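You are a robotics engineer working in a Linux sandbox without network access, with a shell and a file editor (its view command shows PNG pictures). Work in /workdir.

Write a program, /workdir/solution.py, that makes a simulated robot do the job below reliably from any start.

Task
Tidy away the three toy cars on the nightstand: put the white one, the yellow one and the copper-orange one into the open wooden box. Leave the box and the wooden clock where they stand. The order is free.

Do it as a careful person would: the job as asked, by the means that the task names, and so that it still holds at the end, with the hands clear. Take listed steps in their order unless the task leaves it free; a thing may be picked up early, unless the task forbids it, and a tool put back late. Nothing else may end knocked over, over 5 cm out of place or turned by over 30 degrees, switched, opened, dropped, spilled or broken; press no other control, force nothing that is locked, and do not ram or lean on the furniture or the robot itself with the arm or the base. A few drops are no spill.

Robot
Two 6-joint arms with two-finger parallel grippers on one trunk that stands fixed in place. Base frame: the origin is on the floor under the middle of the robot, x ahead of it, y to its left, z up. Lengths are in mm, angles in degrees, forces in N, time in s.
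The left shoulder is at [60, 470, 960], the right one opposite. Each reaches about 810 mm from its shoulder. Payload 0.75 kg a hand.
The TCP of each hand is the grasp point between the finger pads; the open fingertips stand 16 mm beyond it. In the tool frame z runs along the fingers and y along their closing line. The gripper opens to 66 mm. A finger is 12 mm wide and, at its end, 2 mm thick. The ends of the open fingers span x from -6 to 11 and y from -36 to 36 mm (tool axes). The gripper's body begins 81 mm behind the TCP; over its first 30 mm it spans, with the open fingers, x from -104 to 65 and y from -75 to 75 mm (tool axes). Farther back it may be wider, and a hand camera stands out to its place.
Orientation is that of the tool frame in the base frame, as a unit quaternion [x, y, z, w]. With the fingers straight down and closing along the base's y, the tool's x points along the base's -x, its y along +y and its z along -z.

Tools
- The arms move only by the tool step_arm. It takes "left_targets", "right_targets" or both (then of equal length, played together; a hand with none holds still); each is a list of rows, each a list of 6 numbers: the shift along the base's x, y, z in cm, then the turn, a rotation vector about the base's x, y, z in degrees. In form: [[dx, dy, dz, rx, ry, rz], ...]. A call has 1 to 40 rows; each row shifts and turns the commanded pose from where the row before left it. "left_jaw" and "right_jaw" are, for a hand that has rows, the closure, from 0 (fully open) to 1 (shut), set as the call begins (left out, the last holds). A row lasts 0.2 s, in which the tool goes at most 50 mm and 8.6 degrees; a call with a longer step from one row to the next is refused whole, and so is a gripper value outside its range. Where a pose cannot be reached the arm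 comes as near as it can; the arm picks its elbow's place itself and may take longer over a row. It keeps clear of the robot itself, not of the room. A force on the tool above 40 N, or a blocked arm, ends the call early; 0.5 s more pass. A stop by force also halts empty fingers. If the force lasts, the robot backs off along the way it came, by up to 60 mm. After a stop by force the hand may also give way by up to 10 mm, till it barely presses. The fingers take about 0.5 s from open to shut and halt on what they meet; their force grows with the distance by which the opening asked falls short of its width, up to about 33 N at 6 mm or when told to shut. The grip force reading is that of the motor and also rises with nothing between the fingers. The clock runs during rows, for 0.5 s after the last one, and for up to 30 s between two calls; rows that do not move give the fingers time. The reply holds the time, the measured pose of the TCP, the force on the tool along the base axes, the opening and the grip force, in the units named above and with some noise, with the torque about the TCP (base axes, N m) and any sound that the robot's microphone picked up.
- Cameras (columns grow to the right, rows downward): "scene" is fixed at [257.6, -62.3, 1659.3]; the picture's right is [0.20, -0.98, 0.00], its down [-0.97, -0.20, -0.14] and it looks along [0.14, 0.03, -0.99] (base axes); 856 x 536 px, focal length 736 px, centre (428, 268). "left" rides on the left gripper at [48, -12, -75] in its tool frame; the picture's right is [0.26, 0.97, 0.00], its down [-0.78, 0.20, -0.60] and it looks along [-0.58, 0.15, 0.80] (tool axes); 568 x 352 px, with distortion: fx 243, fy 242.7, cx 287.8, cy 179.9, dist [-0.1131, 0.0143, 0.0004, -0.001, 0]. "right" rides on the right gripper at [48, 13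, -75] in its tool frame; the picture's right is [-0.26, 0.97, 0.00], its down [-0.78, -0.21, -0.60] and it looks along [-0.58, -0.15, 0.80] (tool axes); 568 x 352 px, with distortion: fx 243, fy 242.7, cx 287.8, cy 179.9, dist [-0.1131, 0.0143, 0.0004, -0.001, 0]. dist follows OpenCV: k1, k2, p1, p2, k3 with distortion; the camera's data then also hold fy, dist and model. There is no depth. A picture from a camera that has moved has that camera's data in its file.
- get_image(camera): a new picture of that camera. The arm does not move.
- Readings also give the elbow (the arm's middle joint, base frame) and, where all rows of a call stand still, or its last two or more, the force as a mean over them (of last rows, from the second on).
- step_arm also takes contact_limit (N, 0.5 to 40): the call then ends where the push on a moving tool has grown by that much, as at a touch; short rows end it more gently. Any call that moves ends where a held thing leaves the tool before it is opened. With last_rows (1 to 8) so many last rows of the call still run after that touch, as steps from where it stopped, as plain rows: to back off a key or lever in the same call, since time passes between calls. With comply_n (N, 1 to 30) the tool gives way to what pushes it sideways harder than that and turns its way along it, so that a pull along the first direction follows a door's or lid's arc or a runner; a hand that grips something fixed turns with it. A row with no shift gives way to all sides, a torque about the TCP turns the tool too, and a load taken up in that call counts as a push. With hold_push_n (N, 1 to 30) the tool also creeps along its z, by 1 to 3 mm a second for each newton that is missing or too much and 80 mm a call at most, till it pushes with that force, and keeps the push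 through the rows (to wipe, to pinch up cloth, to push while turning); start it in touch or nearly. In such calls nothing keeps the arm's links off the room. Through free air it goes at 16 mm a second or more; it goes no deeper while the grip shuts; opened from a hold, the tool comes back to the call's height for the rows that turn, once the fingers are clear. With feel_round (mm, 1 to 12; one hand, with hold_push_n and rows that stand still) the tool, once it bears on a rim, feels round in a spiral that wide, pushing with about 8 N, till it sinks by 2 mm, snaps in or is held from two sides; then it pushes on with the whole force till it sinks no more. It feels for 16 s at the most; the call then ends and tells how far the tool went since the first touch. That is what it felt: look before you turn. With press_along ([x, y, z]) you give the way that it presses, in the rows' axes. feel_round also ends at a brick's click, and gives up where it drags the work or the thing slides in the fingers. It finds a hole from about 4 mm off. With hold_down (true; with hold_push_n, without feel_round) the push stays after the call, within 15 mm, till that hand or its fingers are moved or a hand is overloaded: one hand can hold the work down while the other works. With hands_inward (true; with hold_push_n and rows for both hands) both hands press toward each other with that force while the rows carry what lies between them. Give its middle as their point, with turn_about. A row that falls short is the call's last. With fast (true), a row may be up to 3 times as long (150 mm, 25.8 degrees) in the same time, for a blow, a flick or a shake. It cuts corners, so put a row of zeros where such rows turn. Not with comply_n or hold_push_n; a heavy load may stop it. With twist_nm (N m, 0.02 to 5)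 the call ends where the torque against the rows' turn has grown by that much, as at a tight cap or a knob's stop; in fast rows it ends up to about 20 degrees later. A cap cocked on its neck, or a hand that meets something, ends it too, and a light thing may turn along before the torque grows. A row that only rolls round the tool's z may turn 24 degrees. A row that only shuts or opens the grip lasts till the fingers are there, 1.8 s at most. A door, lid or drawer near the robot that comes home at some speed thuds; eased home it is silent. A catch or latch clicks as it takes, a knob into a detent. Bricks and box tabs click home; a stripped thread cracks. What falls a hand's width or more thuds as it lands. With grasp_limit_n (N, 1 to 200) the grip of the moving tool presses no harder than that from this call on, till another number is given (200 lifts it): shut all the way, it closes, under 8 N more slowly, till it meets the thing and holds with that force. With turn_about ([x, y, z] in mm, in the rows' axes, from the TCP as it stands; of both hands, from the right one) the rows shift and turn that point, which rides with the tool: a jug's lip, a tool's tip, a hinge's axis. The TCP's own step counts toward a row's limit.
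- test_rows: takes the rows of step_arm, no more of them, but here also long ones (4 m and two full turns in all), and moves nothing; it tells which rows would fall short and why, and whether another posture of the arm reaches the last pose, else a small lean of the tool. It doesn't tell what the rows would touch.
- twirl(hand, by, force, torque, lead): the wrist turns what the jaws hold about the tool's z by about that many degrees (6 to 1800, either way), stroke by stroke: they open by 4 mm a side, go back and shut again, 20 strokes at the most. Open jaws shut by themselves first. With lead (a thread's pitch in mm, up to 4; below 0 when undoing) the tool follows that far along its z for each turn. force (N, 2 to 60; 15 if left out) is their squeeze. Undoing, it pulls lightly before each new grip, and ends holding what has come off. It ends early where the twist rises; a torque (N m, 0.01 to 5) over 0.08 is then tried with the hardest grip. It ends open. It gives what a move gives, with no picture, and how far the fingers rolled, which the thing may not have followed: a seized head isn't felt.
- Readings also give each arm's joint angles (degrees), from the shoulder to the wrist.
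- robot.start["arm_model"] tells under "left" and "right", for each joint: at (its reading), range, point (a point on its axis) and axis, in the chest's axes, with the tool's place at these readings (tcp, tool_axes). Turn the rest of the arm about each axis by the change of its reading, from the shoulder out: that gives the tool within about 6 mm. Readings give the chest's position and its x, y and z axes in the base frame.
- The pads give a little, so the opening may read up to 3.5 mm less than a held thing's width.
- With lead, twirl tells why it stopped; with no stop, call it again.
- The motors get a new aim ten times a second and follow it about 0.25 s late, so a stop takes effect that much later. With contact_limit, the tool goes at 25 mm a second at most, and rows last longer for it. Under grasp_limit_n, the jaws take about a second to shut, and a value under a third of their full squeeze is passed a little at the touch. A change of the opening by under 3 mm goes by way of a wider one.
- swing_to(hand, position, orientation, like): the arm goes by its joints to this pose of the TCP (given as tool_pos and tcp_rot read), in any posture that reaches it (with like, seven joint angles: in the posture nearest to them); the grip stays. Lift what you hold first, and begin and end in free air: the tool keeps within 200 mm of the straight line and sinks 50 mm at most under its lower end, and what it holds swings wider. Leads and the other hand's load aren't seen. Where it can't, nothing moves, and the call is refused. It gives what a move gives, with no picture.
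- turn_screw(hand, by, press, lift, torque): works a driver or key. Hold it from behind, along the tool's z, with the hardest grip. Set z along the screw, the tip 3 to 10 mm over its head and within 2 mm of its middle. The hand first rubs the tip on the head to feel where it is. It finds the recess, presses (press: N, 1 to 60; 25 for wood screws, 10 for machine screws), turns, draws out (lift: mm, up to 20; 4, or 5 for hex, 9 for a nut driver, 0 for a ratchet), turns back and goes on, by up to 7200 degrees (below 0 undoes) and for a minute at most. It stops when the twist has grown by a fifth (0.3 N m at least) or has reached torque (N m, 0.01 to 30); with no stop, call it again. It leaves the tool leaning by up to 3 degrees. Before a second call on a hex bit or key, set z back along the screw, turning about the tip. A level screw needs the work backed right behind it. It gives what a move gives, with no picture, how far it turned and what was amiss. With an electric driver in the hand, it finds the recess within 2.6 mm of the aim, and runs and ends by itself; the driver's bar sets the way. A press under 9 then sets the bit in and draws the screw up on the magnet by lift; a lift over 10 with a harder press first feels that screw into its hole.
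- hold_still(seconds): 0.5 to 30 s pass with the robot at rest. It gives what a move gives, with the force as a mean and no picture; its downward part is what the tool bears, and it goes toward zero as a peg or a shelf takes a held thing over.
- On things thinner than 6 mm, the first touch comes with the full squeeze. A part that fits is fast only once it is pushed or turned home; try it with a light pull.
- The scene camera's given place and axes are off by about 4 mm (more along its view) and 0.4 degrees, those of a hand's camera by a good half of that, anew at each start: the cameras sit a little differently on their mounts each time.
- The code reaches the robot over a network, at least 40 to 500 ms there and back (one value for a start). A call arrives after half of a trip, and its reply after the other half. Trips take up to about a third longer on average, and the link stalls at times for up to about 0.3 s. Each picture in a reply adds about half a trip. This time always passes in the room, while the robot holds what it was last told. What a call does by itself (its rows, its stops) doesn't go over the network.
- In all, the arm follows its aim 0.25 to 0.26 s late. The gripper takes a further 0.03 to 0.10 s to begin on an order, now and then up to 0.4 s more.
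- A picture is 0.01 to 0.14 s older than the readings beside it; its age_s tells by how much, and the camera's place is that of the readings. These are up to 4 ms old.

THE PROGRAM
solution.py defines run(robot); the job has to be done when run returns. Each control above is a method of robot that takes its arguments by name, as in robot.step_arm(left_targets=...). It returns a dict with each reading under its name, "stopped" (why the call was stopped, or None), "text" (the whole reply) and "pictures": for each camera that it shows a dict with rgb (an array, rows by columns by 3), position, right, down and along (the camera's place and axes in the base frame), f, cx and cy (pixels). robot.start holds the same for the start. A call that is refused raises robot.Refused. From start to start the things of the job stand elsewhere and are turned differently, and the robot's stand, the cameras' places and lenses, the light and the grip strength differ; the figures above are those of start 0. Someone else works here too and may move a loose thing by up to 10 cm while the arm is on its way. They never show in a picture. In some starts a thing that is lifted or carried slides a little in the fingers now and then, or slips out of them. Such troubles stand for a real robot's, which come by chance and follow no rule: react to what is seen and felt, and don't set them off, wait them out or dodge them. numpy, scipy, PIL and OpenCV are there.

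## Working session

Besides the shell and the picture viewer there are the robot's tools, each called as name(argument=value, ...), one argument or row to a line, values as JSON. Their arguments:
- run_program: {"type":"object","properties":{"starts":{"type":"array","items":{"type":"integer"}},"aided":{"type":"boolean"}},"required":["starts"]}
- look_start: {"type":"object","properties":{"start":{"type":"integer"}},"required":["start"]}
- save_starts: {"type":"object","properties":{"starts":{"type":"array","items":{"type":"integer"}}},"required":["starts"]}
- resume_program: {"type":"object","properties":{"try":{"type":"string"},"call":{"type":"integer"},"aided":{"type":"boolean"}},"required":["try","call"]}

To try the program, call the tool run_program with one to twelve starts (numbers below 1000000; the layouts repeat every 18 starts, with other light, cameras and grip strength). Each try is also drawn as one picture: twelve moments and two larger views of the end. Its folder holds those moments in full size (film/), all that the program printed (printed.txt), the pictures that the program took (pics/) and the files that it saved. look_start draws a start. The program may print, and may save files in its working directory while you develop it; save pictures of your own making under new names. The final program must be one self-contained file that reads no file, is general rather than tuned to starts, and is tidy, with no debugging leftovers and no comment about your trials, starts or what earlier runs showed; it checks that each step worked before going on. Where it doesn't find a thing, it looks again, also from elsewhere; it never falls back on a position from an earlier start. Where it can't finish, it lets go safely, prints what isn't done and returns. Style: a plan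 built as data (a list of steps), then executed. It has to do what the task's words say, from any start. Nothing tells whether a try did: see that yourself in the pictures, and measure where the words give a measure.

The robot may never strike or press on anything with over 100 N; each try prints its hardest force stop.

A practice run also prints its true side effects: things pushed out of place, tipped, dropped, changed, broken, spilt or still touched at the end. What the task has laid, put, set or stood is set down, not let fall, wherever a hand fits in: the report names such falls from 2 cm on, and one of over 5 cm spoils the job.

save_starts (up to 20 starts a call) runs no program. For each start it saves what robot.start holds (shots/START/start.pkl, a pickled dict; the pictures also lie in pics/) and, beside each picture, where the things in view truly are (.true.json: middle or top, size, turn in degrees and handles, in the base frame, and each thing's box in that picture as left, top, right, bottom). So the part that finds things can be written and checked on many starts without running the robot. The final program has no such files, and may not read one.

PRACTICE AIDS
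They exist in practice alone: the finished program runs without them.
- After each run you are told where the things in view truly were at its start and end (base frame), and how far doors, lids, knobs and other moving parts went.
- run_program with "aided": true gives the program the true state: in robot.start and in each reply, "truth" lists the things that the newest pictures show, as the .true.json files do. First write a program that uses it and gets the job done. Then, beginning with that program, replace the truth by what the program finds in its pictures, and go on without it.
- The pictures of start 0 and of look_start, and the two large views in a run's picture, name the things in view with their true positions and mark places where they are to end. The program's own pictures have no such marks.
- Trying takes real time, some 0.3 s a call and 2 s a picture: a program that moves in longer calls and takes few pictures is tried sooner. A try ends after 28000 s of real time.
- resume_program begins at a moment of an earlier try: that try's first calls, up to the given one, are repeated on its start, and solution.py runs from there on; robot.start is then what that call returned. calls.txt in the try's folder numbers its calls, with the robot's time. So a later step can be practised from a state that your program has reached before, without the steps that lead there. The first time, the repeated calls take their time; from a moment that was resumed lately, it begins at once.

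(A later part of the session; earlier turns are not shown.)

```bash
cd /workdir/parts; cat p1.py p2.py p3.py
```

```text
"""Put the three toy cars on the nightstand into the wooden box.

The program looks, builds a plan for one car as a list of steps, executes it, and looks again.
Lengths are in mm, angles in degrees, poses are 4 x 4 matrices in the robot's base frame.
"""
from dataclasses import dataclass, field, replace
from functools import partial
from itertools import product

import cv2
import numpy as np
from scipy.interpolate import BSpline
from scipy.optimize import least_squares, minimize
from scipy.spatial import ConvexHull
from scipy.spatial.transform import Rotation
from scipy.special import expit

# ---------------------------------------------------------------- shapes of the things

TOP = 691.0                                  # height of the nightstand's top
STAND = np.array([190.0, 277.0])             # half its depth and width; its x points at the wall
LAMP_OVER_STAND = np.array([10.0, 49.0])     # where the pendant hangs, in the nightstand's axes
LAMP_LOOPS = 18
LAMP_WIRE = np.array([[35, 1448], [155, 1150], [96, 1009], [86, 1021], [35, 1213]], float)  # radius, z
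BOX = np.array([70.0, 112.0])                # half its width and length
BOX_WALL, BOX_FLOOR, BOX_HEIGHT = 8.0, 8.0, 66.0
CLOCK = np.array([30.0, 65.0, 100.0])        # half its depth, width and height
CAR = np.array([36.0, 14.0, 10.0])           # half its length, width and height
AXLE = 21.0                                  # how far each axle is from the car's middle

# Colours as (brightness, red over green, green over blue) in logarithms, less the nightstand's.
PAINTS = {"white": (0.8, -0.10, -0.07), "yellow": (0.4, 0.06, 0.82), "copper": (0.33, 0.21, 0.12)}
# The colours of the five parts of a car's image: ground, top, flank, dark, bright. Top and flank add to the paint.
ON_STAND = [(0, 0, 0), (0, 0, 0), (-0.22, 0, 0), (-0.8, -0.07, -0.06), (0.5, -0.10, -0.07)]
IN_BOX = [(-0.9, 0.14, 0.15), (-0.55, 0.04, 0.04), (-0.9, 0.04, 0.04), (-1.1, 0.05, 0.04), (-0.4, 0, 0)]


# ---------------------------------------------------------------- geometry

UP = np.array([0.0, 0.0, 1.0])


def turn(axis, degrees):
    """Poses that turn about the x (0), y (1) or z (2) axis."""
    angle = np.radians(np.asarray(degrees, float))
    i, j = (axis + 1) % 3, (axis + 2) % 3
    pose = np.tile(np.eye(4), angle.shape + (1, 1))
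    pose[..., i, i] = pose[..., j, j] = np.cos(angle)
    pose[..., j, i] = np.sin(angle)
    pose[..., i, j] = -pose[..., j, i]
    return pose


def shift(x=0.0, y=0.0, z=0.0):
    offset = np.stack(np.broadcast_arrays(x, y, z), -1)
    pose = np.tile(np.eye(4), offset.shape[:-1] + (1, 1))
    pose[..., :3, 3] = offset
    return pose


def standing(x, y, z, yaw):
    return shift(x, y, z) @ turn(2, yaw)


def inverse(pose):
    return np.linalg.inv(pose)


def place(pose, points):
    """Points (k x 3) given in the axes of one or many poses, in the outer axes."""
    return points @ np.swapaxes(pose[..., :3, :3], -1, -2) + pose[..., None, :3, 3]


def local(pose, points):
    return ((points - pose[:3, 3]).reshape(-1, 3) @ pose[:3, :3]).reshape(np.shape(points))


def yaw_of(pose):
    return np.degrees(np.arctan2(pose[..., 1, 0], pose[..., 0, 0]))


def facing(pose, other):
    """The pose, turned half round if its x points away from the other's."""
    return pose @ turn(2, 180 * (pose[:3, 0] @ other[:3, 0] < 0))


def wrap(degrees, period=360.0):
    return (degrees + period / 2) % period - period / 2


def length(vectors):
    return np.sqrt(np.einsum("...i,...i->...", vectors, vectors))


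def unit(vectors):
    return vectors / np.maximum(length(vectors), 1e-9)[..., None]


def apart(a, b):
    return length(a[..., :3, 3] - b[..., :3, 3])


def combinations(*axes):
    """Every combination of the axes' values, one column for each axis."""
    return np.stack(np.meshgrid(*axes, indexing="ij"), -1).reshape(-1, len(axes)).astype(float)


def block_distance(points, half):
    """Signed distance from a rectangle or block that lies about the origin."""
    out = np.array([np.abs(points[..., axis]) - size for axis, size in enumerate(half)])
    return np.sqrt((np.maximum(out, 0) ** 2).sum(0)) + np.minimum(out.max(0), 0)


def maximise(score, spread, count, pull):
    """Random search that narrows round by round; score rates many parameter rows at once.

    A row that is one spread away from zero has to score higher by pull.
    """
    random = np.random.default_rng(0)
    best = np.zeros(len(spread))
    middle, cover = best, np.eye(len(spread))
    for _ in range(6):
        tries = np.vstack([best, random.multivariate_normal(middle, cover, count)])
        scores = score(tries * spread) - pull * length(tries) ** 2
        elite = tries[np.argsort(-scores)[:count // 8]]
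        best, middle = elite[0], elite.mean(0)
        cover = 0.25 * cover + 0.75 * np.cov(elite.T)
    return best * spread, scores.max()


def solid(corners):
    """A convex solid as the planes of its faces."""
    return np.unique(ConvexHull(np.array(corners, float)).equations.round(6), axis=0)


def block(xs, ys, zs):
    return solid(list(product(xs, ys, zs)))


def centred_block(half):
    return block(*[(-size, size) for size in half])


def cast(solids, origin, rays):
    """For each ray: how far it goes to the first solid, which that is (-1 for none), the normal there."""
    reach = np.full(len(rays), np.inf)
    which = np.full(len(rays), -1)
    normal = np.zeros((len(rays), 3))
    for index, planes in enumerate(solids):
        slope = rays @ planes[:, :3].T
        meet = -(planes[:, :3] @ origin + planes[:, 3]) / np.where(np.abs(slope) < 1e-9, 1e-9, slope)
        entries = np.where(slope < -1e-9, meet, -np.inf)
        enter = entries.max(1)
        hit = (enter > 0) & (enter < np.where(slope < -1e-9, np.inf, meet).min(1)) & (enter < reach)
        reach[hit], which[hit], normal[hit] = enter[hit], index, planes[entries[hit].argmax(1), :3]
    return reach, which, normal


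# ---------------------------------------------------------------- the arms

UPPER_ARM = np.array([59.55, 300.0])
FOREARM, HAND = 300.0, 199.7
FINGER_TIP, OPEN = 16.0, 66.0
FINGERS_DOWN = turn(1, 180)
DESK = (shift(-60, 0, 800), np.array([250.0, 570.0, 36.0]))    # the slab that carries both arms

# Joints: waist, shoulder, elbow, forearm roll, wrist bend, wrist roll. The ranges keep a reserve,
# and keep the wrist bent so that each pose of the tool has one posture.
JOINT_LOW = np.array([-120.0, -60.0, 14.0, -130.0, 14.0, -168.0])
JOINT_HIGH = np.array([120.0, 68.5, 150.0, 130.0, 102.0, 168.0])

# Degrees by which each joint trails its command: by friction, and for each unit of load by more
# friction and by sag. The loads follow from how far out the elbow, the wrist and the hand are.
FRICTION = np.array([0.15, 0.42, 0.30, 0.15, 0.18, 0.2])
LOAD_FRICTION = np.array([0, 0.22, 0, 0, 0, 0])
LOAD_SAG = np.array([0, 0.41, 0.17, 0, 0.27, 0])
LOAD_LEVERS = np.array([[0, 0.5, -1, 0, 0, 0], [0, 0.25, 0.5, 0, -1, 0], [0, 0.25, 0.5, 0, 1, 0]]) / 100


def finger_section(z):
    """Half width (tool x) and thickness (tool y) of a finger at this z of the tool."""
    back = FINGER_TIP - z
    return np.minimum(6 + 0.3 * back, 29), np.minimum(2 + 0.37 * back, 27)


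def hand_balls(gap):
    """Balls (x, y, z, radius) in the tool's axes that fill the gripper; the fingers come first."""
    balls = []
    for side, z in product((-1, 1), (13, 4, -8, -22, -40, -60)):
        width, thick = finger_section(z)
        radius = max(thick / 2, 2.5)
        balls += [(edge * (width - radius), side * (gap + thick) / 2, z, radius) for edge in (-1, 1)]
    balls += [(edge * x, y, -95, 18) for edge in (-1, 1) for x, y in ((9, -58), (17, -21), (17, 21), (9, 58))]
    balls += [(x, y, -87, 6) for x, y in product((-19, 19), (-69, 69))]
    balls += [(53, 13, -81, 12), (53, -13, -81, 12), (-81, 0, -104, 31), (-46, 0, -110, 18)]
    balls += [(0, 0, -128, 29), (0, 0, -165, 29)]
    return np.array(balls, float)


FINGER_BALLS = 24
FOREARM_BALLS = np.array([(0, 7, 0, 25), (0, -7, 0, 25), (-35, 13, 0, 26), (-35, -13, 0, 26), (-75, 20, 0, 26),
                          (-75, -20, 0, 26), (-125, 0, 0, 29), (-170, 0, 0, 27), (-215, 0, 0, 28),
                          (-260, 0, 0, 36), (-300, 0, 0, 48)], float)


class Arm:
    """The kinematics of one arm. Joint angles count as the right arm's do, also for the left one."""

    def __init__(self, name, start):
        self.name = name
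        self.mount = np.add(start["arm_model"][name]["point"][1], start["chest position"])
        self.drift = np.zeros(3)             # where the scene camera takes the robot's origin to be

    @property
    def shoulder(self):
        return self.mount + self.drift

    def links(self, joints):
        """The poses of the forearm's end and of the tool."""
        waist, lift, elbow, roll, bend, spin = np.moveaxis(joints, -1, 0)
        upper = standing(*self.shoulder, waist) @ turn(1, lift) @ shift(UPPER_ARM[0], 0, UPPER_ARM[1])
        forearm = upper @ turn(1, elbow - 90) @ turn(0, roll) @ shift(FOREARM)
        return forearm, forearm @ turn(1, bend) @ turn(0, spin) @ (shift(HAND) @ turn(1, 90))

    def tool(self, joints):
        return self.links(joints)[1]

    def joints(self, tool):
        """The joint angles for poses of the tool; a pose beyond reach gets a stretched elbow."""
        along = tool[..., :3, 2]
        x, y, z = np.moveaxis(tool[..., :3, 3] - HAND * along - self.shoulder, -1, 0)
        out, upper = np.hypot(x, y), np.hypot(*UPPER_ARM)
        span = np.hypot(out, z)
        opening = np.arccos(np.clip((upper ** 2 + span ** 2 - FOREARM ** 2) / (2 * upper * span), -1, 1))
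        rise = np.arctan2(z, out) + opening
        waist = np.degrees(np.arctan2(y, x))
        lift = np.degrees(np.arctan2(UPPER_ARM[1], UPPER_ARM[0]) - rise)
        droop = np.degrees(np.arctan2(upper * np.sin(rise) - z, out - upper * np.cos(rise)))
        wrist = np.swapaxes(turn(2, waist) @ turn(1, droop), -1, -2) @ tool @ turn(1, -90)
        roll = np.degrees(np.arctan2(wrist[..., 1, 0], -wrist[..., 2, 0]))
        bend = np.degrees(np.arccos(np.clip(wrist[..., 0, 0], -1, 1)))
        spin = np.degrees(np.arctan2(wrist[..., 0, 1], wrist[..., 0, 2]))
        return np.stack([waist, lift, droop + 90 - lift, roll, bend, spin], -1)

    def command(self, joints, drag):
        """The poses to ask for, so that the soft joints come to these angles; drag is the way each last moved."""
        forearm, tool = self.links(joints)
        masses = np.stack([forearm @ shift(-FOREARM), forearm, tool @ shift(0, 0, -110)], -3)[..., :3, 3]
        loads = ((masses - self.shoulder) @ turn(2, joints[..., 0])[..., :3, :1])[..., 0] @ LOAD_LEVERS
        return self.tool(joints + (FRICTION + LOAD_FRICTION * loads) * drag - LOAD_SAG * loads)

    def balls(self, joints, gap):
        """Middles and radii of the balls that fill the hand and the forearm."""
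        forearm, tool = self.links(joints)
        hand = hand_balls(gap)
        middles = np.concatenate([place(tool, hand[:, :3]), place(forearm, FOREARM_BALLS[:, :3])], -2)
        return middles, np.concatenate([hand[:, 3], FOREARM_BALLS[:, 3]])

    def bulk(self, joints):
        """A few large balls that hold the hand and the forearm, for the other arm to keep clear of."""
        forearm, tool = self.links(joints)
        middles = np.vstack([place(tool, np.array([(0, 0, -30), (-15, 0, -105)])),
                             place(forearm, combinations((-30, -150, -270), [0], [0]))])
        return middles, np.array([60.0, 98.0, 60.0, 60.0, 65.0])


def joint_room(joints):
    """How far the joints are inside their ranges."""
    return np.minimum(joints - JOINT_LOW, JOINT_HIGH - joints).min(-1)


# ---------------------------------------------------------------- pictures

CHANNEL_WEIGHT = np.array([1.0, 4.0, 2.5], np.float32)


def blurred(image, sigma):
    return cv2.GaussianBlur(image, (0, 0), sigma)


class View:
    """One picture with its camera, and a mask of the pixels that nothing near the lens covers."""

    def __init__(self, picture):
        self.pose = np.eye(4)
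        self.pose[:3] = np.column_stack([picture[key] for key in ("right", "down", "along", "position")])
        self.focal = np.array([picture["f"], picture.get("fy", picture["f"])])
        self.centre = np.array([picture["cx"], picture["cy"]])
        self.dist = np.array(picture.get("dist", np.zeros(5)), float)
        red, green, blue = np.moveaxis(np.log(picture["rgb"].astype(np.float32) + 8), -1, 0)
        self.colour = np.dstack([(red + green + blue) / 3, red - green, green - blue])
        self.clear = np.ones(red.shape, np.float32)
        self.wood = None
        self.edge_maps, self.moment_maps = {}, {}

    @property
    def eye(self):
        return self.pose[:3, 3]

    def pixels(self, points):
        seen = local(self.pose, points).astype(np.float32)
        depth = np.maximum(seen[..., 2], 1)
        x, y = np.clip(seen[..., 0] / depth, -3, 3), np.clip(seen[..., 1] / depth, -3, 3)
        if self.dist.any():
            k1, k2, p1, p2, k3 = self.dist.tolist()
            r2 = x * x + y * y
            gain = 1 + r2 * (k1 + r2 * (k2 + r2 * k3))
            x, y = (x * gain + 2 * p1 * x * y + p2 * (r2 + 2 * x * x),
                    y * gain + 2 * p2 * x * y + p1 * (r2 + 2 * y * y))
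        return (np.stack([x, y], -1) * self.focal + self.centre).astype(np.float32)

    def scale(self, point):
        """Pixels for one mm at this point."""
        return self.focal[0] / max(local(self.pose, point)[2], 20)

    def sees(self, points):
        return (self.read(self.clear, self.pixels(points)) > 0.99) & (local(self.pose, points)[..., 2] > 20)

    @staticmethod
    def read(image, pixels):
        """The image at these pixels; zero outside it."""
        flat = pixels.reshape(-1, 2)
        padded = np.zeros(((len(flat) // 1024 + 1) * 1024, 2), np.float32)
        padded[:len(flat)] = flat
        values = cv2.remap(image, padded.reshape(-1, 1024, 2), None, cv2.INTER_LINEAR)
        return values.reshape(len(padded), -1)[:len(flat)].reshape(pixels.shape[:-1] + image.shape[2:])

    def cover(self, points):
        """Mask what the convex hull of these points hides."""
        cv2.fillConvexPoly(self.clear, cv2.convexHull(self.pixels(points).round().astype(np.int32)), 0)
        self.edge_maps, self.moment_maps = {}, {}

    def cover_line(self, ends, width):
        a, b = (self.pixels(ends) * 16).round().astype(int).tolist()
        cv2.line(self.clear, a, b, 0, max(round(width * self.scale(ends[0])), 1), shift=4)
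        self.edge_maps, self.moment_maps = {}, {}

    def cover_balls(self, middles, radii):
        corners = unit(combinations([-1, 0, 1], [-1, 0, 1], [-1, 0, 1]))
        for middle, radius in zip(middles, radii):
            if local(self.pose, middle)[2] > radius:
                self.cover(middle + radius * corners)

    def moments(self, blur):
        """For each pixel its blurred colour, the square of that, and 1; zeros where it is masked."""
        blur = round(max(blur, 0.4) * 3) / 3
        if blur not in self.moment_maps:
            clear = self.clear[..., None]
            colour = blurred((self.colour - self.wood) * CHANNEL_WEIGHT * clear, blur)
            colour /= blurred(self.clear, blur)[..., None] + 1e-3
            self.moment_maps[blur] = np.dstack([colour, length(colour) ** 2, clear]) * clear
        return self.moment_maps[blur]

    def edges(self, blur):
        """The direction of the edges about each pixel, as a vector at twice their angle."""
        if not self.edge_maps:
            smooth = blurred(self.colour, 0.9) * CHANNEL_WEIGHT
            across, down = (cv2.Sobel(smooth, cv2.CV_32F, *order, scale=1 / 8) for order in ((1, 0), (0, 1)))
            power = (across ** 2 + down ** 2).sum(-1)
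            doubled = np.dstack([(down ** 2 - across ** 2).sum(-1), -2 * (across * down).sum(-1)])
            weight = self.clear / (np.sqrt(power) + 1e-6) / (np.sqrt(power) + 0.05)
            self.edge_maps[0] = doubled * weight[..., None]
        if blur not in self.edge_maps:
            self.edge_maps[blur] = blurred(self.edge_maps[0], blur) - blurred(self.edge_maps[0], 3 * blur + 5)
        return self.edge_maps[blur]

    def edge_fit(self, poses, strokes, blur):
        """For each pose, how well the short strokes (k x 2 x 3) of a model lie on edges of the picture."""
        edges, scores = self.edges(round(max(blur, 0.6), 1)), []
        for some in np.array_split(poses, 1 + len(poses) * len(strokes) // 100000):
            ends = self.pixels(place(some, strokes.reshape(-1, 3))).reshape(len(some), -1, 2, 2)
            found = self.read(edges, (ends[:, :, 0] + ends[:, :, 1]) / 2)
            u, v = np.moveaxis(ends[:, :, 1] - ends[:, :, 0], -1, 0)
            agree = (found[..., 0] * (u * u - v * v) + found[..., 1] * 2 * u * v) / (u * u + v * v + 1e-9)
            scores.append(agree.mean(1))
        return np.concatenate(scores)


def strokes_along(corners, spacing, closed=True):
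    """Cut a line through these corners into strokes."""
    corners = np.array(corners, float)
    strokes = []
    for a, b in list(zip(corners, np.roll(corners, -1, 0)))[:None if closed else -1]:
        marks = np.linspace(a, b, max(round(length(b - a) / spacing), 1) + 1)
        strokes.append(np.stack([marks[:-1], marks[1:]], 1))
    return np.concatenate(strokes)


def rectangle(half, z):
    return np.array([(sx * half[0], sy * half[1], z) for sx, sy in ((1, 1), (-1, 1), (-1, -1), (1, -1))], float)


def block_strokes(half, low, high, spacing):
    rings = rectangle(half, low), rectangle(half, high)
    return np.concatenate([strokes_along(ring, spacing) for ring in rings]
                          + [strokes_along(pair, spacing, False) for pair in zip(*rings)])


def in_sight(view, pose, strokes, solids):
    """The strokes that the thing's own solids do not hide."""
    eye = local(pose, view.eye)
    rays = strokes.mean(1) - eye
    return strokes[cast(solids, eye, unit(rays))[0] > length(rays) - 2]


def lamp_strokes(spacing):
    wire = np.column_stack([LAMP_WIRE[:, 0], np.zeros(len(LAMP_WIRE)), LAMP_WIRE[:, 1]])
    loop = strokes_along(wire, spacing, False).reshape(-1, 3)
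    return place(turn(2, np.arange(LAMP_LOOPS) * 360 / LAMP_LOOPS), loop).reshape(-1, 2, 3)
```

```bash
cd /workdir/parts; cat p4.py
```

```text
# ---------------------------------------------------------------- finding the things

def car_solids():
    """The painted, the dark and the bright parts of a car, about its middle, nose along x."""
    def discs(radius, ys):
        ring = [(radius * np.cos(angle), radius * np.sin(angle) - 4) for angle in np.arange(8) * np.pi / 4]
        return [solid([(axle + x, side * y, z) for x, z in ring for y in ys])
                for axle in (-AXLE, AXLE) for side in (1, -1)]

    profile = [(-36, -4.5), (36, -4.5), (36, 0.5), (12, 3), (-36, 3)]
    painted = [solid([(x, y, z) for x, z in profile for y in (-10.5, 10.5)]),
               block((-11.5, 11.5), (-14, 14), (-4.5, 0.5)),
               block((-12.5, 4.5), (-9, 9), (9, 10)),
               block((-36, -30), (-13, 13), (5.5, 7))]
    cabin = solid([*product((-18.5, 12.5), (-8, 8), [3]), *product((-12.5, 4.5), (-8.5, 8.5), [9.2])])
    return painted, [cabin, *discs(6, (11, 14))], discs(3.7, (13, 14.1))


CAR_PAINTED, CAR_DARK, CAR_BRIGHT = car_solids()
BOX_INSIDE = BOX - BOX_WALL
BOX_SOLIDS = ([block((side * BOX_INSIDE[0], side * BOX[0]), (-BOX[1], BOX[1]), (0, BOX_HEIGHT)) for side in (-1, 1)]
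              + [block((-BOX[0], BOX[0]), (side * BOX_INSIDE[1], side * BOX[1]), (0, BOX_HEIGHT)) for side in (-1, 1)]
              + [block((-BOX[0], BOX[0]), (-BOX[1], BOX[1]), (0, BOX_FLOOR))])
BOX_STROKES = np.vstack([block_strokes(BOX, 0, BOX_HEIGHT, 7), block_strokes(BOX_INSIDE, BOX_FLOOR, BOX_HEIGHT, 7)])
BOX_RIMS = [np.concatenate([strokes_along(np.roll(rectangle(half, BOX_HEIGHT), side, 0)[:2], 7, False)
                            for half in (BOX, BOX_INSIDE)]) for side in range(4)]


@dataclass
class World:
    """Where the things are. A thing that has not been found is None; such a car is left out."""
    lamp: np.ndarray
    stand: np.ndarray
    box: np.ndarray = None
    clock: np.ndarray = None
    cars: dict = field(default_factory=dict)
    rolls: dict = field(default_factory=dict)       # how far each car has rolled over from its pose

    def in_box(self, points):
        if self.box is None:
            return np.zeros(points.shape[:-1], bool)
        return block_distance(local(self.box, points)[..., :2], BOX_INSIDE) < 0

    def ground(self, points):
        """The height of what a car at these points would stand on."""
        return TOP + BOX_FLOOR * self.in_box(points)

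    def parked(self, points, yaw):
        """The poses of a car that stands at these points."""
        return standing(points[..., 0], points[..., 1], self.ground(points) + CAR[2], yaw)

    def move_box(self, pose):
        """Note a new pose of the box; the cars in it go along."""
        if self.box is not None:
            pose = facing(pose, self.box)
            self.cars |= {name: pose @ inverse(self.box) @ self.cars[name] for name in self.boxed_cars()}
        self.box = pose

    def boxed_cars(self):
        return [name for name, pose in self.cars.items() if self.in_box(pose[:3, 3])]

    def on_stand(self, step, rim):
        """A grid of points on the nightstand, which reaches beyond its edges by rim."""
        flat = combinations(*[np.arange(-half - rim, half + rim, step) for half in STAND], [0])
        return place(self.stand, flat)

    def shows(self, eye, points):
        """Which of these points neither the box nor the clock hides from this eye."""
        shown = np.ones(len(points), bool)
        for pose, solids in ((self.box, BOX_SOLIDS[:4]), (self.clock, [centred_block(CLOCK + 8)])):
            if pose is not None:
                rays = local(pose, points) - local(pose, eye)
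                shown &= cast(solids, local(pose, eye), unit(rays))[0] > length(rays) - 6
        return shown


def best_of(poses, scores, count, spacing):
    """The best poses, no two of them within spacing of each other."""
    scores, chosen = scores.copy(), []
    while len(chosen) < count and scores.max() > -np.inf:
        chosen.append(poses[scores.argmax()])
        scores[apart(poses, chosen[-1]) < spacing] = -np.inf
    return chosen


def surest(fits):
    """Of several fits, each of which ends in its score, the best."""
    return max(fits, key=lambda fit: fit[-1])


def nudged(pose, x, y, z, yaw, pitch=0.0, roll=0.0):
    return pose @ shift(x, y, z) @ turn(2, yaw) @ turn(1, pitch) @ turn(0, roll)


def settle(view, pose, strokes, spread, blurs, count=96, pull=0.0):
    """Fit a thing's strokes to the edges near this pose; blurs are in mm."""
    for blur in blurs:
        pixels = blur * view.scale(pose[:3, 3])
        row, score = maximise(lambda rows: view.edge_fit(nudged(pose, *rows.T), strokes, pixels), spread, count, pull)
        pose, spread = nudged(pose, *row), np.multiply(spread, 0.4)
    return pose, score


def find_room(view):
    """The pendant by its wires and the nightstand below it by its outline."""
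    x, y, phase = combinations(np.arange(250, 760, 9), np.arange(-450, 450, 9), np.arange(0, 360 / LAMP_LOOPS, 2.5)).T
    poses = standing(x, y, 0, phase)
    lower = lamp_strokes(110)
    lower = lower[(lower[:, :, 1:].min(1)[:, 1] < 1300) & (length(lower[:, 1] - lower[:, 0]) > 30)]
    outline = strokes_along(rectangle(STAND, 0), 12)
    found = []
    for lamp in best_of(poses, view.edge_fit(poses, lower, 4.0), 4, 25):
        lamp, lamp_score = settle(view, lamp, lamp_strokes(25), [5, 5, 0.1, 1.5], (3.5, 2.5))
        yaw, dx, dy = combinations(np.arange(-45, 45, 1.5), np.arange(-16, 17, 4), np.arange(-16, 17, 4)).T
        yaw += np.degrees(np.arctan2(lamp[1, 3], lamp[0, 3]))
        stands = standing(lamp[0, 3] + dx, lamp[1, 3] + dy, TOP, yaw) @ shift(*-LAMP_OVER_STAND)
        stand = stands[view.edge_fit(stands, outline[::2], 2.5).argmax()]
        stand, stand_score = settle(view, stand, outline, [2, 2, 0.1, 0.6], (2.0,))
        found.append((World(lamp, stand), lamp_score + 0.5 * stand_score))
    return surest(found)


def cover_lamp(view, lamp):
    for ends in place(lamp, lamp_strokes(80).reshape(-1, 3)).reshape(-1, 2, 3):
        if local(view.pose, ends)[:, 2].min() > 30:
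            view.cover_line(ends, 5)
    ring = place(turn(2, np.arange(0, 360, 20)), np.array([[37.0, 0, 0]]))[:, 0]
    for low, high in ((1170, 1245), (1435, 1460)):
        hub = place(lamp, np.vstack([ring + [0, 0, low], ring + [0, 0, high]]))
        if local(view.pose, hub)[:, 2].min() > 30:
            view.cover(hub)


def cover_fingers(view, tool, gap):
    for side, heights in product((-1, 1), ((FINGER_TIP + 2, -40), (-40, -54, -66))):
        corners = [(edge * (width + 1.5), side * (gap / 2 + y), z) for z in heights
                   for width, thick in [finger_section(z)] for edge in (-1, 1) for y in (-2, thick + 3)]
        view.cover(place(tool, np.array(corners)))


def wood_colour(view, world, known=None):
    """The colour of the nightstand's top in this picture, or the known one if too little of it shows."""
    points = world.on_stand(8, -15)
    if world.box is not None:
        eye = local(world.box, view.eye)
        points = points[cast(BOX_SOLIDS, eye, unit(local(world.box, points) - eye))[1] < 0]
    pixels = view.pixels(points[view.sees(points)])
    if len(pixels) > 150:
        return np.median(view.read(view.colour, pixels), 0)
    return np.median(view.colour, (0, 1)) if known is None else known


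def likeness(view, colour, tolerance):
    """For each pixel, from 0 to 1, how near its hue is to this colour's."""
    offset = (blurred(view.colour, 1.0)[..., 1:] - view.wood[1:] - colour) / tolerance
    return np.exp(-0.5 * (offset ** 2).sum(-1)).astype(np.float32)


def filling(view, image, poses, inside, outside):
    """For each pose, how much more the image holds at the inside points than at the outside ones."""
    image = np.dstack([image * view.clear, view.clear])

    def share(points):
        sums = view.read(image, view.pixels(place(poses, points))).sum(1)
        return sums[:, 0] / (sums[:, 1] + 0.15 * len(points))

    return share(inside) - share(outside)


def find_box(view, world):
    """The box anywhere on the nightstand, by its rim and its brown inside; with a score."""
    x, y, _ = world.on_stand(10, -45).T
    poses = standing(x[:, None], y[:, None], TOP, np.arange(0, 180, 6)).reshape(-1, 4, 4)
    brown = likeness(view, (0.10, 0.12), (0.05, 0.06))
    inside = combinations(np.linspace(-55, 55, 4), np.linspace(-97, 97, 6), [BOX_HEIGHT])
    outside = strokes_along(rectangle(BOX + 25, BOX_HEIGHT / 2), 40)[:, 0]
    fill = filling(view, brown, poses, inside[::2], outside[::2])
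    poses, fill = poses[fill > 0.4 * fill.max()], fill[fill > 0.4 * fill.max()]
    if not len(poses):
        return None, 0.0
    rim = strokes_along(rectangle(BOX - BOX_WALL / 2, BOX_HEIGHT), 16)
    found = []
    for pose in best_of(poses, view.edge_fit(poses, rim, 6 * view.scale(world.stand[:3, 3])) + 0.2 * fill, 4, 14):
        pose, score = settle(view, pose, in_sight(view, pose, BOX_STROKES, BOX_SOLIDS), [5, 5, 0.1, 3], (3.0, 1.5))
        found.append((pose, score + 0.2 * filling(view, brown, pose[None], inside, outside)[0]))
    return surest(found)


def shown_strokes(view, box, strokes):
    strokes = in_sight(view, box, strokes, BOX_SOLIDS)
    return strokes[view.sees(place(box, strokes.mean(1)))]


def settle_box(view, pose, loose):
    """Fit the box near this pose from close by; if loose, it may also be raised and tilted."""
    strokes = shown_strokes(view, pose, BOX_STROKES)
    middle = strokes.mean((0, 1))
    start, spread = pose @ shift(*middle), [4, 4, 3.5, 2, 2, 2] if loose else [3, 3, 0, 1]
    fits = [settle(view, start @ shift(x, y), strokes - middle, spread, (2.2, 1.0), pull=0.001)
            for x, y in combinations(*[(-BOX_WALL, 0, BOX_WALL)] * 2)]
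    return surest([(fit, score - (apart(fit, start) / 80) ** 2) for fit, score in fits])[0] @ shift(*-middle)


def rim_score(view, pose):
    """How well the worst of the box's rims that are in view lies on edges."""
    rims = [shown_strokes(view, pose, rim) for rim in BOX_RIMS]
    return min((view.edge_fit(pose[None], rim, 2.0)[0] for rim in rims if len(rim) > 12), default=0.0)


def clock_faces():
    """Points on the clock's front, sides and top, and the outward normal at each."""
    points, normals = [], []
    for axis, side in ((0, -1), (1, -1), (1, 1), (2, 1)):
        marks = [np.linspace(4 - half, half - 4, round(half / 9) + 1) for half in CLOCK]
        marks[axis] = [side * CLOCK[axis]]
        points.append(combinations(*marks))
        normals.append(np.tile(side * np.eye(3)[axis], (len(points[-1]), 1)))
    return np.vstack(points), np.vstack(normals)


def clock_votes(view):
    """For each pixel, from -1 to 1, whether it may be of the clock's orange case, and whether of its tan dial."""
    orange, tan = likeness(view, (0.23, 0.28), (0.06, 0.09)), likeness(view, (0.055, 0.22), (0.04, 0.07))
    return (2 * np.dstack([orange, np.maximum(orange, tan)]) - 1) * view.clear[..., None]


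def find_clock(views, world):
    """The clock anywhere on the nightstand, by its colours and edges in all these pictures; with a score."""
    def fill(poses, some=slice(None)):
        total = 0.0
        for view, image in zip(views, images):
            eyes = place(inverse(poses), view.eye[None])
            shown = np.maximum((unit(eyes - points[some]) * normals[some]).sum(-1), 0)
            votes = view.read(image, view.pixels(place(poses, points[some])))
            total += 4 * (shown * np.where(on_dial[some], votes[..., 1], votes[..., 0])).mean(1)
        return total

    def fit(pose):
        def score(rows):
            tries = nudged(pose, *rows.T)
            return fill(tries) + 0.5 * sum(view.edge_fit(tries, some, 2.5 * view.scale(pose[:3, 3]))
                                           for view, some in zip(views, edges))

        edges = [in_sight(view, pose, strokes, [centred_block(CLOCK)]) for view in views]
        row, best = maximise(score, [9, 9, 0, 6], count=96, pull=0.002)
        return nudged(pose, *row), best

    images, (points, normals) = [clock_votes(view) for view in views], clock_faces()
    on_dial = block_distance(points[:, 1:], CLOCK[1:]) < -9
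    strokes = block_strokes(CLOCK[:2], -CLOCK[2], CLOCK[2], 8)
    x, y, _ = world.on_stand(10, -15).T
    poses = standing(x[:, None], y[:, None], TOP + CLOCK[2], yaw_of(world.stand) + np.arange(-30, 31, 15))
    poses = poses.reshape(-1, 4, 4)
    return surest([fit(pose) for pose in best_of(poses, fill(poses, slice(None, None, 3)), 5, 18)])


# ---------------------------------------------------------------- finding the cars

SURE_CAR = 0.45                              # the least score of a car that is found,
KNOWN_CAR = 0.36                             # of one that is expected in the fingers or in the box,
CLEAR_CAR = 0.6                              # of one that is found against expectation,
PLAIN_CAR = 0.7                              # and of one that leaves no doubt which side of it is up
FAINT_GROUND = 0.15                          # the weight of the ground around a car whose place is known
CAR_SURROUND = centred_block(CAR + (7, 6, 3))
LIVERIES = CHANNEL_WEIGHT * np.array([[parts + np.outer((0, 1, 1, 0, 0), paint) for paint in PAINTS.values()]
                                      for parts in (ON_STAND, IN_BOX)], np.float32)
# The angles about its length at which a car can lie, and how much higher its middle is then.
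LIES = {0: 0, 180: 0, 90: 4, 270: 4, 120: 3, 240: 3}


def level_grid(pose, half, step):
    """A grid of points in the xy plane of a pose, with a point at its origin."""
    xs, ys = (step * np.arange(-(size // step), size // step + 1) for size in half)
    return place(pose, combinations(xs, ys, [0])).reshape(len(xs), len(ys), 3)


def car_image(eye, pose, roll, grid):
    """Look at a car through a grid: the point met, in the pose's axes, and a flag for each of the five parts."""
    body = shift(0, 0, LIES[roll]) @ turn(0, roll)
    eye = local(pose @ body, eye)
    rays = unit(local(pose @ body, grid.reshape(-1, 3)) - eye)
    reach, met, normal = cast(CAR_PAINTED + CAR_DARK + CAR_BRIGHT, eye, rays)
    unpainted = met - len(CAR_PAINTED)
    part = np.select([unpainted >= len(CAR_DARK), unpainted >= 0, met < 0, normal @ body[2, :3] > 0.5], [4, 3, 0, 1], 2)
    parts = (part[:, None] == np.arange(5)) & (cast([CAR_SURROUND], eye, rays)[1] == 0)[:, None]
    passing = np.clip(-(rays[:, 1:] @ eye[1:]) / (rays[:, 1:] ** 2).sum(1), length(eye) - 30, length(eye) + 30)
    return place(body, eye + rays * np.where(met < 0, passing, reach)[:, None]), parts.astype(np.float32)


def car_scores(sums, parts, boxed):
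    """How well each paint correlates with each of many patches of a picture, from the sums of its moments
    over the five parts. A patch counts for less where it is faint or partly hidden.
    """
    shown = np.maximum(sums[..., 4].sum(1), 1e-3)[:, None, None]
    shares, colours = sums[..., 4] / shown[:, 0], sums[..., :3] / shown
    mean = colours.sum(1)
    common = np.tensordot(colours - shares[..., None] * mean[:, None], LIVERIES, ((1, 2), (2, 3)))
    own = np.tensordot(shares, length(LIVERIES) ** 2, (1, 2)) - length(np.tensordot(shares, LIVERIES, (1, 2))) ** 2
    seen = sums[..., 3].sum(1)[:, None, None] / shown - length(mean)[:, None, None] ** 2
    own = np.maximum(own, 0.05)
    scores = common / np.sqrt(own * np.maximum(seen, 0.75 * own)) * np.minimum(shown / (0.8 * parts.sum()), 1) ** 0.45
    return scores[np.arange(len(sums)), np.asarray(boxed, int)]


def settle_car(view, world, name, pose, roll, spread, blurs, ground=1.0):
    """Fit a car near this pose; returns its pose and a score, which is zero if another paint fits better.

    The ground around the car counts with the given weight.
    """
    def scores(rows):
        seen = view.read(moments, view.pixels(place(nudged(pose, *rows.T), points)))
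        return car_scores(unhidden.T @ seen, parts, world.in_box(pose[:3, 3]))

    paint = list(PAINTS).index(name)
    for blur in blurs:
        points, parts = car_image(view.eye, pose, roll, level_grid(pose, (56, 44), 0.8 + 0.8 * blur))
        points, parts = points[parts.any(1)], parts[parts.any(1)] * np.float32((ground, 1, 1, 1, 1))
        unhidden = parts * world.shows(view.eye, place(pose, points))[:, None]
        moments = view.moments(0.7 * blur * view.scale(pose[:3, 3]))
        row, score = maximise(lambda rows: scores(rows)[:, paint], spread, count=64, pull=0.003)
        score *= scores(row[None]).argmax() == paint
        pose, spread = nudged(pose, *row), np.multiply(spread, 0.5)
    return pose, score


def car_in_place(view, world, name):
    """The pose, roll and score of a car where it is thought to be, whatever lies around it."""
    roll = world.rolls[name]
    pose, score = settle_car(view, world, name, world.cars[name], roll, [7, 7, 0, 5], (2.5, 1.2), FAINT_GROUND)
    return pose, roll, score


def find_cars(view, world, names, area, half, roll=0):
    """Search a rectangle of the nightstand for these cars, rolled over so far; returns a pose and a score for each."""
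    step = 3.3
    grid = level_grid(area, np.add(half, 25), step)
    grid[..., 2] = world.ground(grid) + CAR[2]
    points, pixels = grid.reshape(-1, 3), view.pixels(grid)
    shown = (world.shows(view.eye, points) & (unit(view.eye - points)[:, 2] > 0.4)).reshape(grid.shape[:2])
    seen = view.sees(grid) & shown
    middle = grid[seen].mean(0) if seen.any() else area[:3, 3]
    plan = view.read(view.moments(1.3 * view.scale(middle)), pixels) * shown[..., None]
    possible = blurred(seen.astype(np.float32), 3).ravel() > 0.3
    possible &= block_distance(local(area, points), half) <= 0
    possible &= block_distance(local(world.stand, points), STAND) < 0
    if not possible.any():
        return {name: (None, 0.0) for name in names}
    points, frame = points[possible], standing(*middle, yaw_of(area))
    boxed, window, yaws, scores = world.in_box(points), level_grid(frame, (47, 47), step), np.arange(0, 360, 20), []
    for yaw in yaws:
        parts = car_image(view.eye, frame @ turn(2, yaw), roll, window)[1]
        sums = [cv2.filter2D(plan, -1, part.reshape(window.shape[:2]), borderType=cv2.BORDER_CONSTANT)
                for part in parts.T]
        scores.append(car_scores(np.stack(sums, 2).reshape(-1, 5, 5)[possible], parts, boxed))
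    found = {}
    for name in names:
        fits = np.array(scores)[..., list(PAINTS).index(name)]
        poses = standing(*points.T, yaw_of(area) + yaws[fits.argmax(0)])
        likely = fits.max(0) >= fits.max() - 0.15
        rough = [settle_car(view, world, name, pose @ turn(2, nose), roll, [4, 3, 0, 7], [2.5])
                 for pose in best_of(poses[likely], fits.max(0)[likely], 3, 25) for nose in (0, 180)]
        found[name] = settle_car(view, world, name, surest(rough)[0], roll, [1.5, 1.5, 0, 3], [1.0])
    return found


def seek_cars(view, world, names, area, half, upright=()):
    """The pose, roll and score of each of these cars that the picture may show. One that does not plainly stand
    on its wheels is also sought on its sides and roof, unless it is among the upright ones.
    """
    fits = {name: [] for name in names}
    for roll in LIES:
        sought = [name for name in names if not roll or (name not in upright and fits[name][0][-1] < PLAIN_CAR)]
        for name, (pose, score) in find_cars(view, world, sought, area, half, roll).items() if sought else ():
            unexpected = roll not in (0, world.rolls.get(name))
            fits[name].append((pose, roll, score - 0.09 * unexpected))
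    return {name: surest(some) for name, some in fits.items() if surest(some)[-1] > KNOWN_CAR}
```

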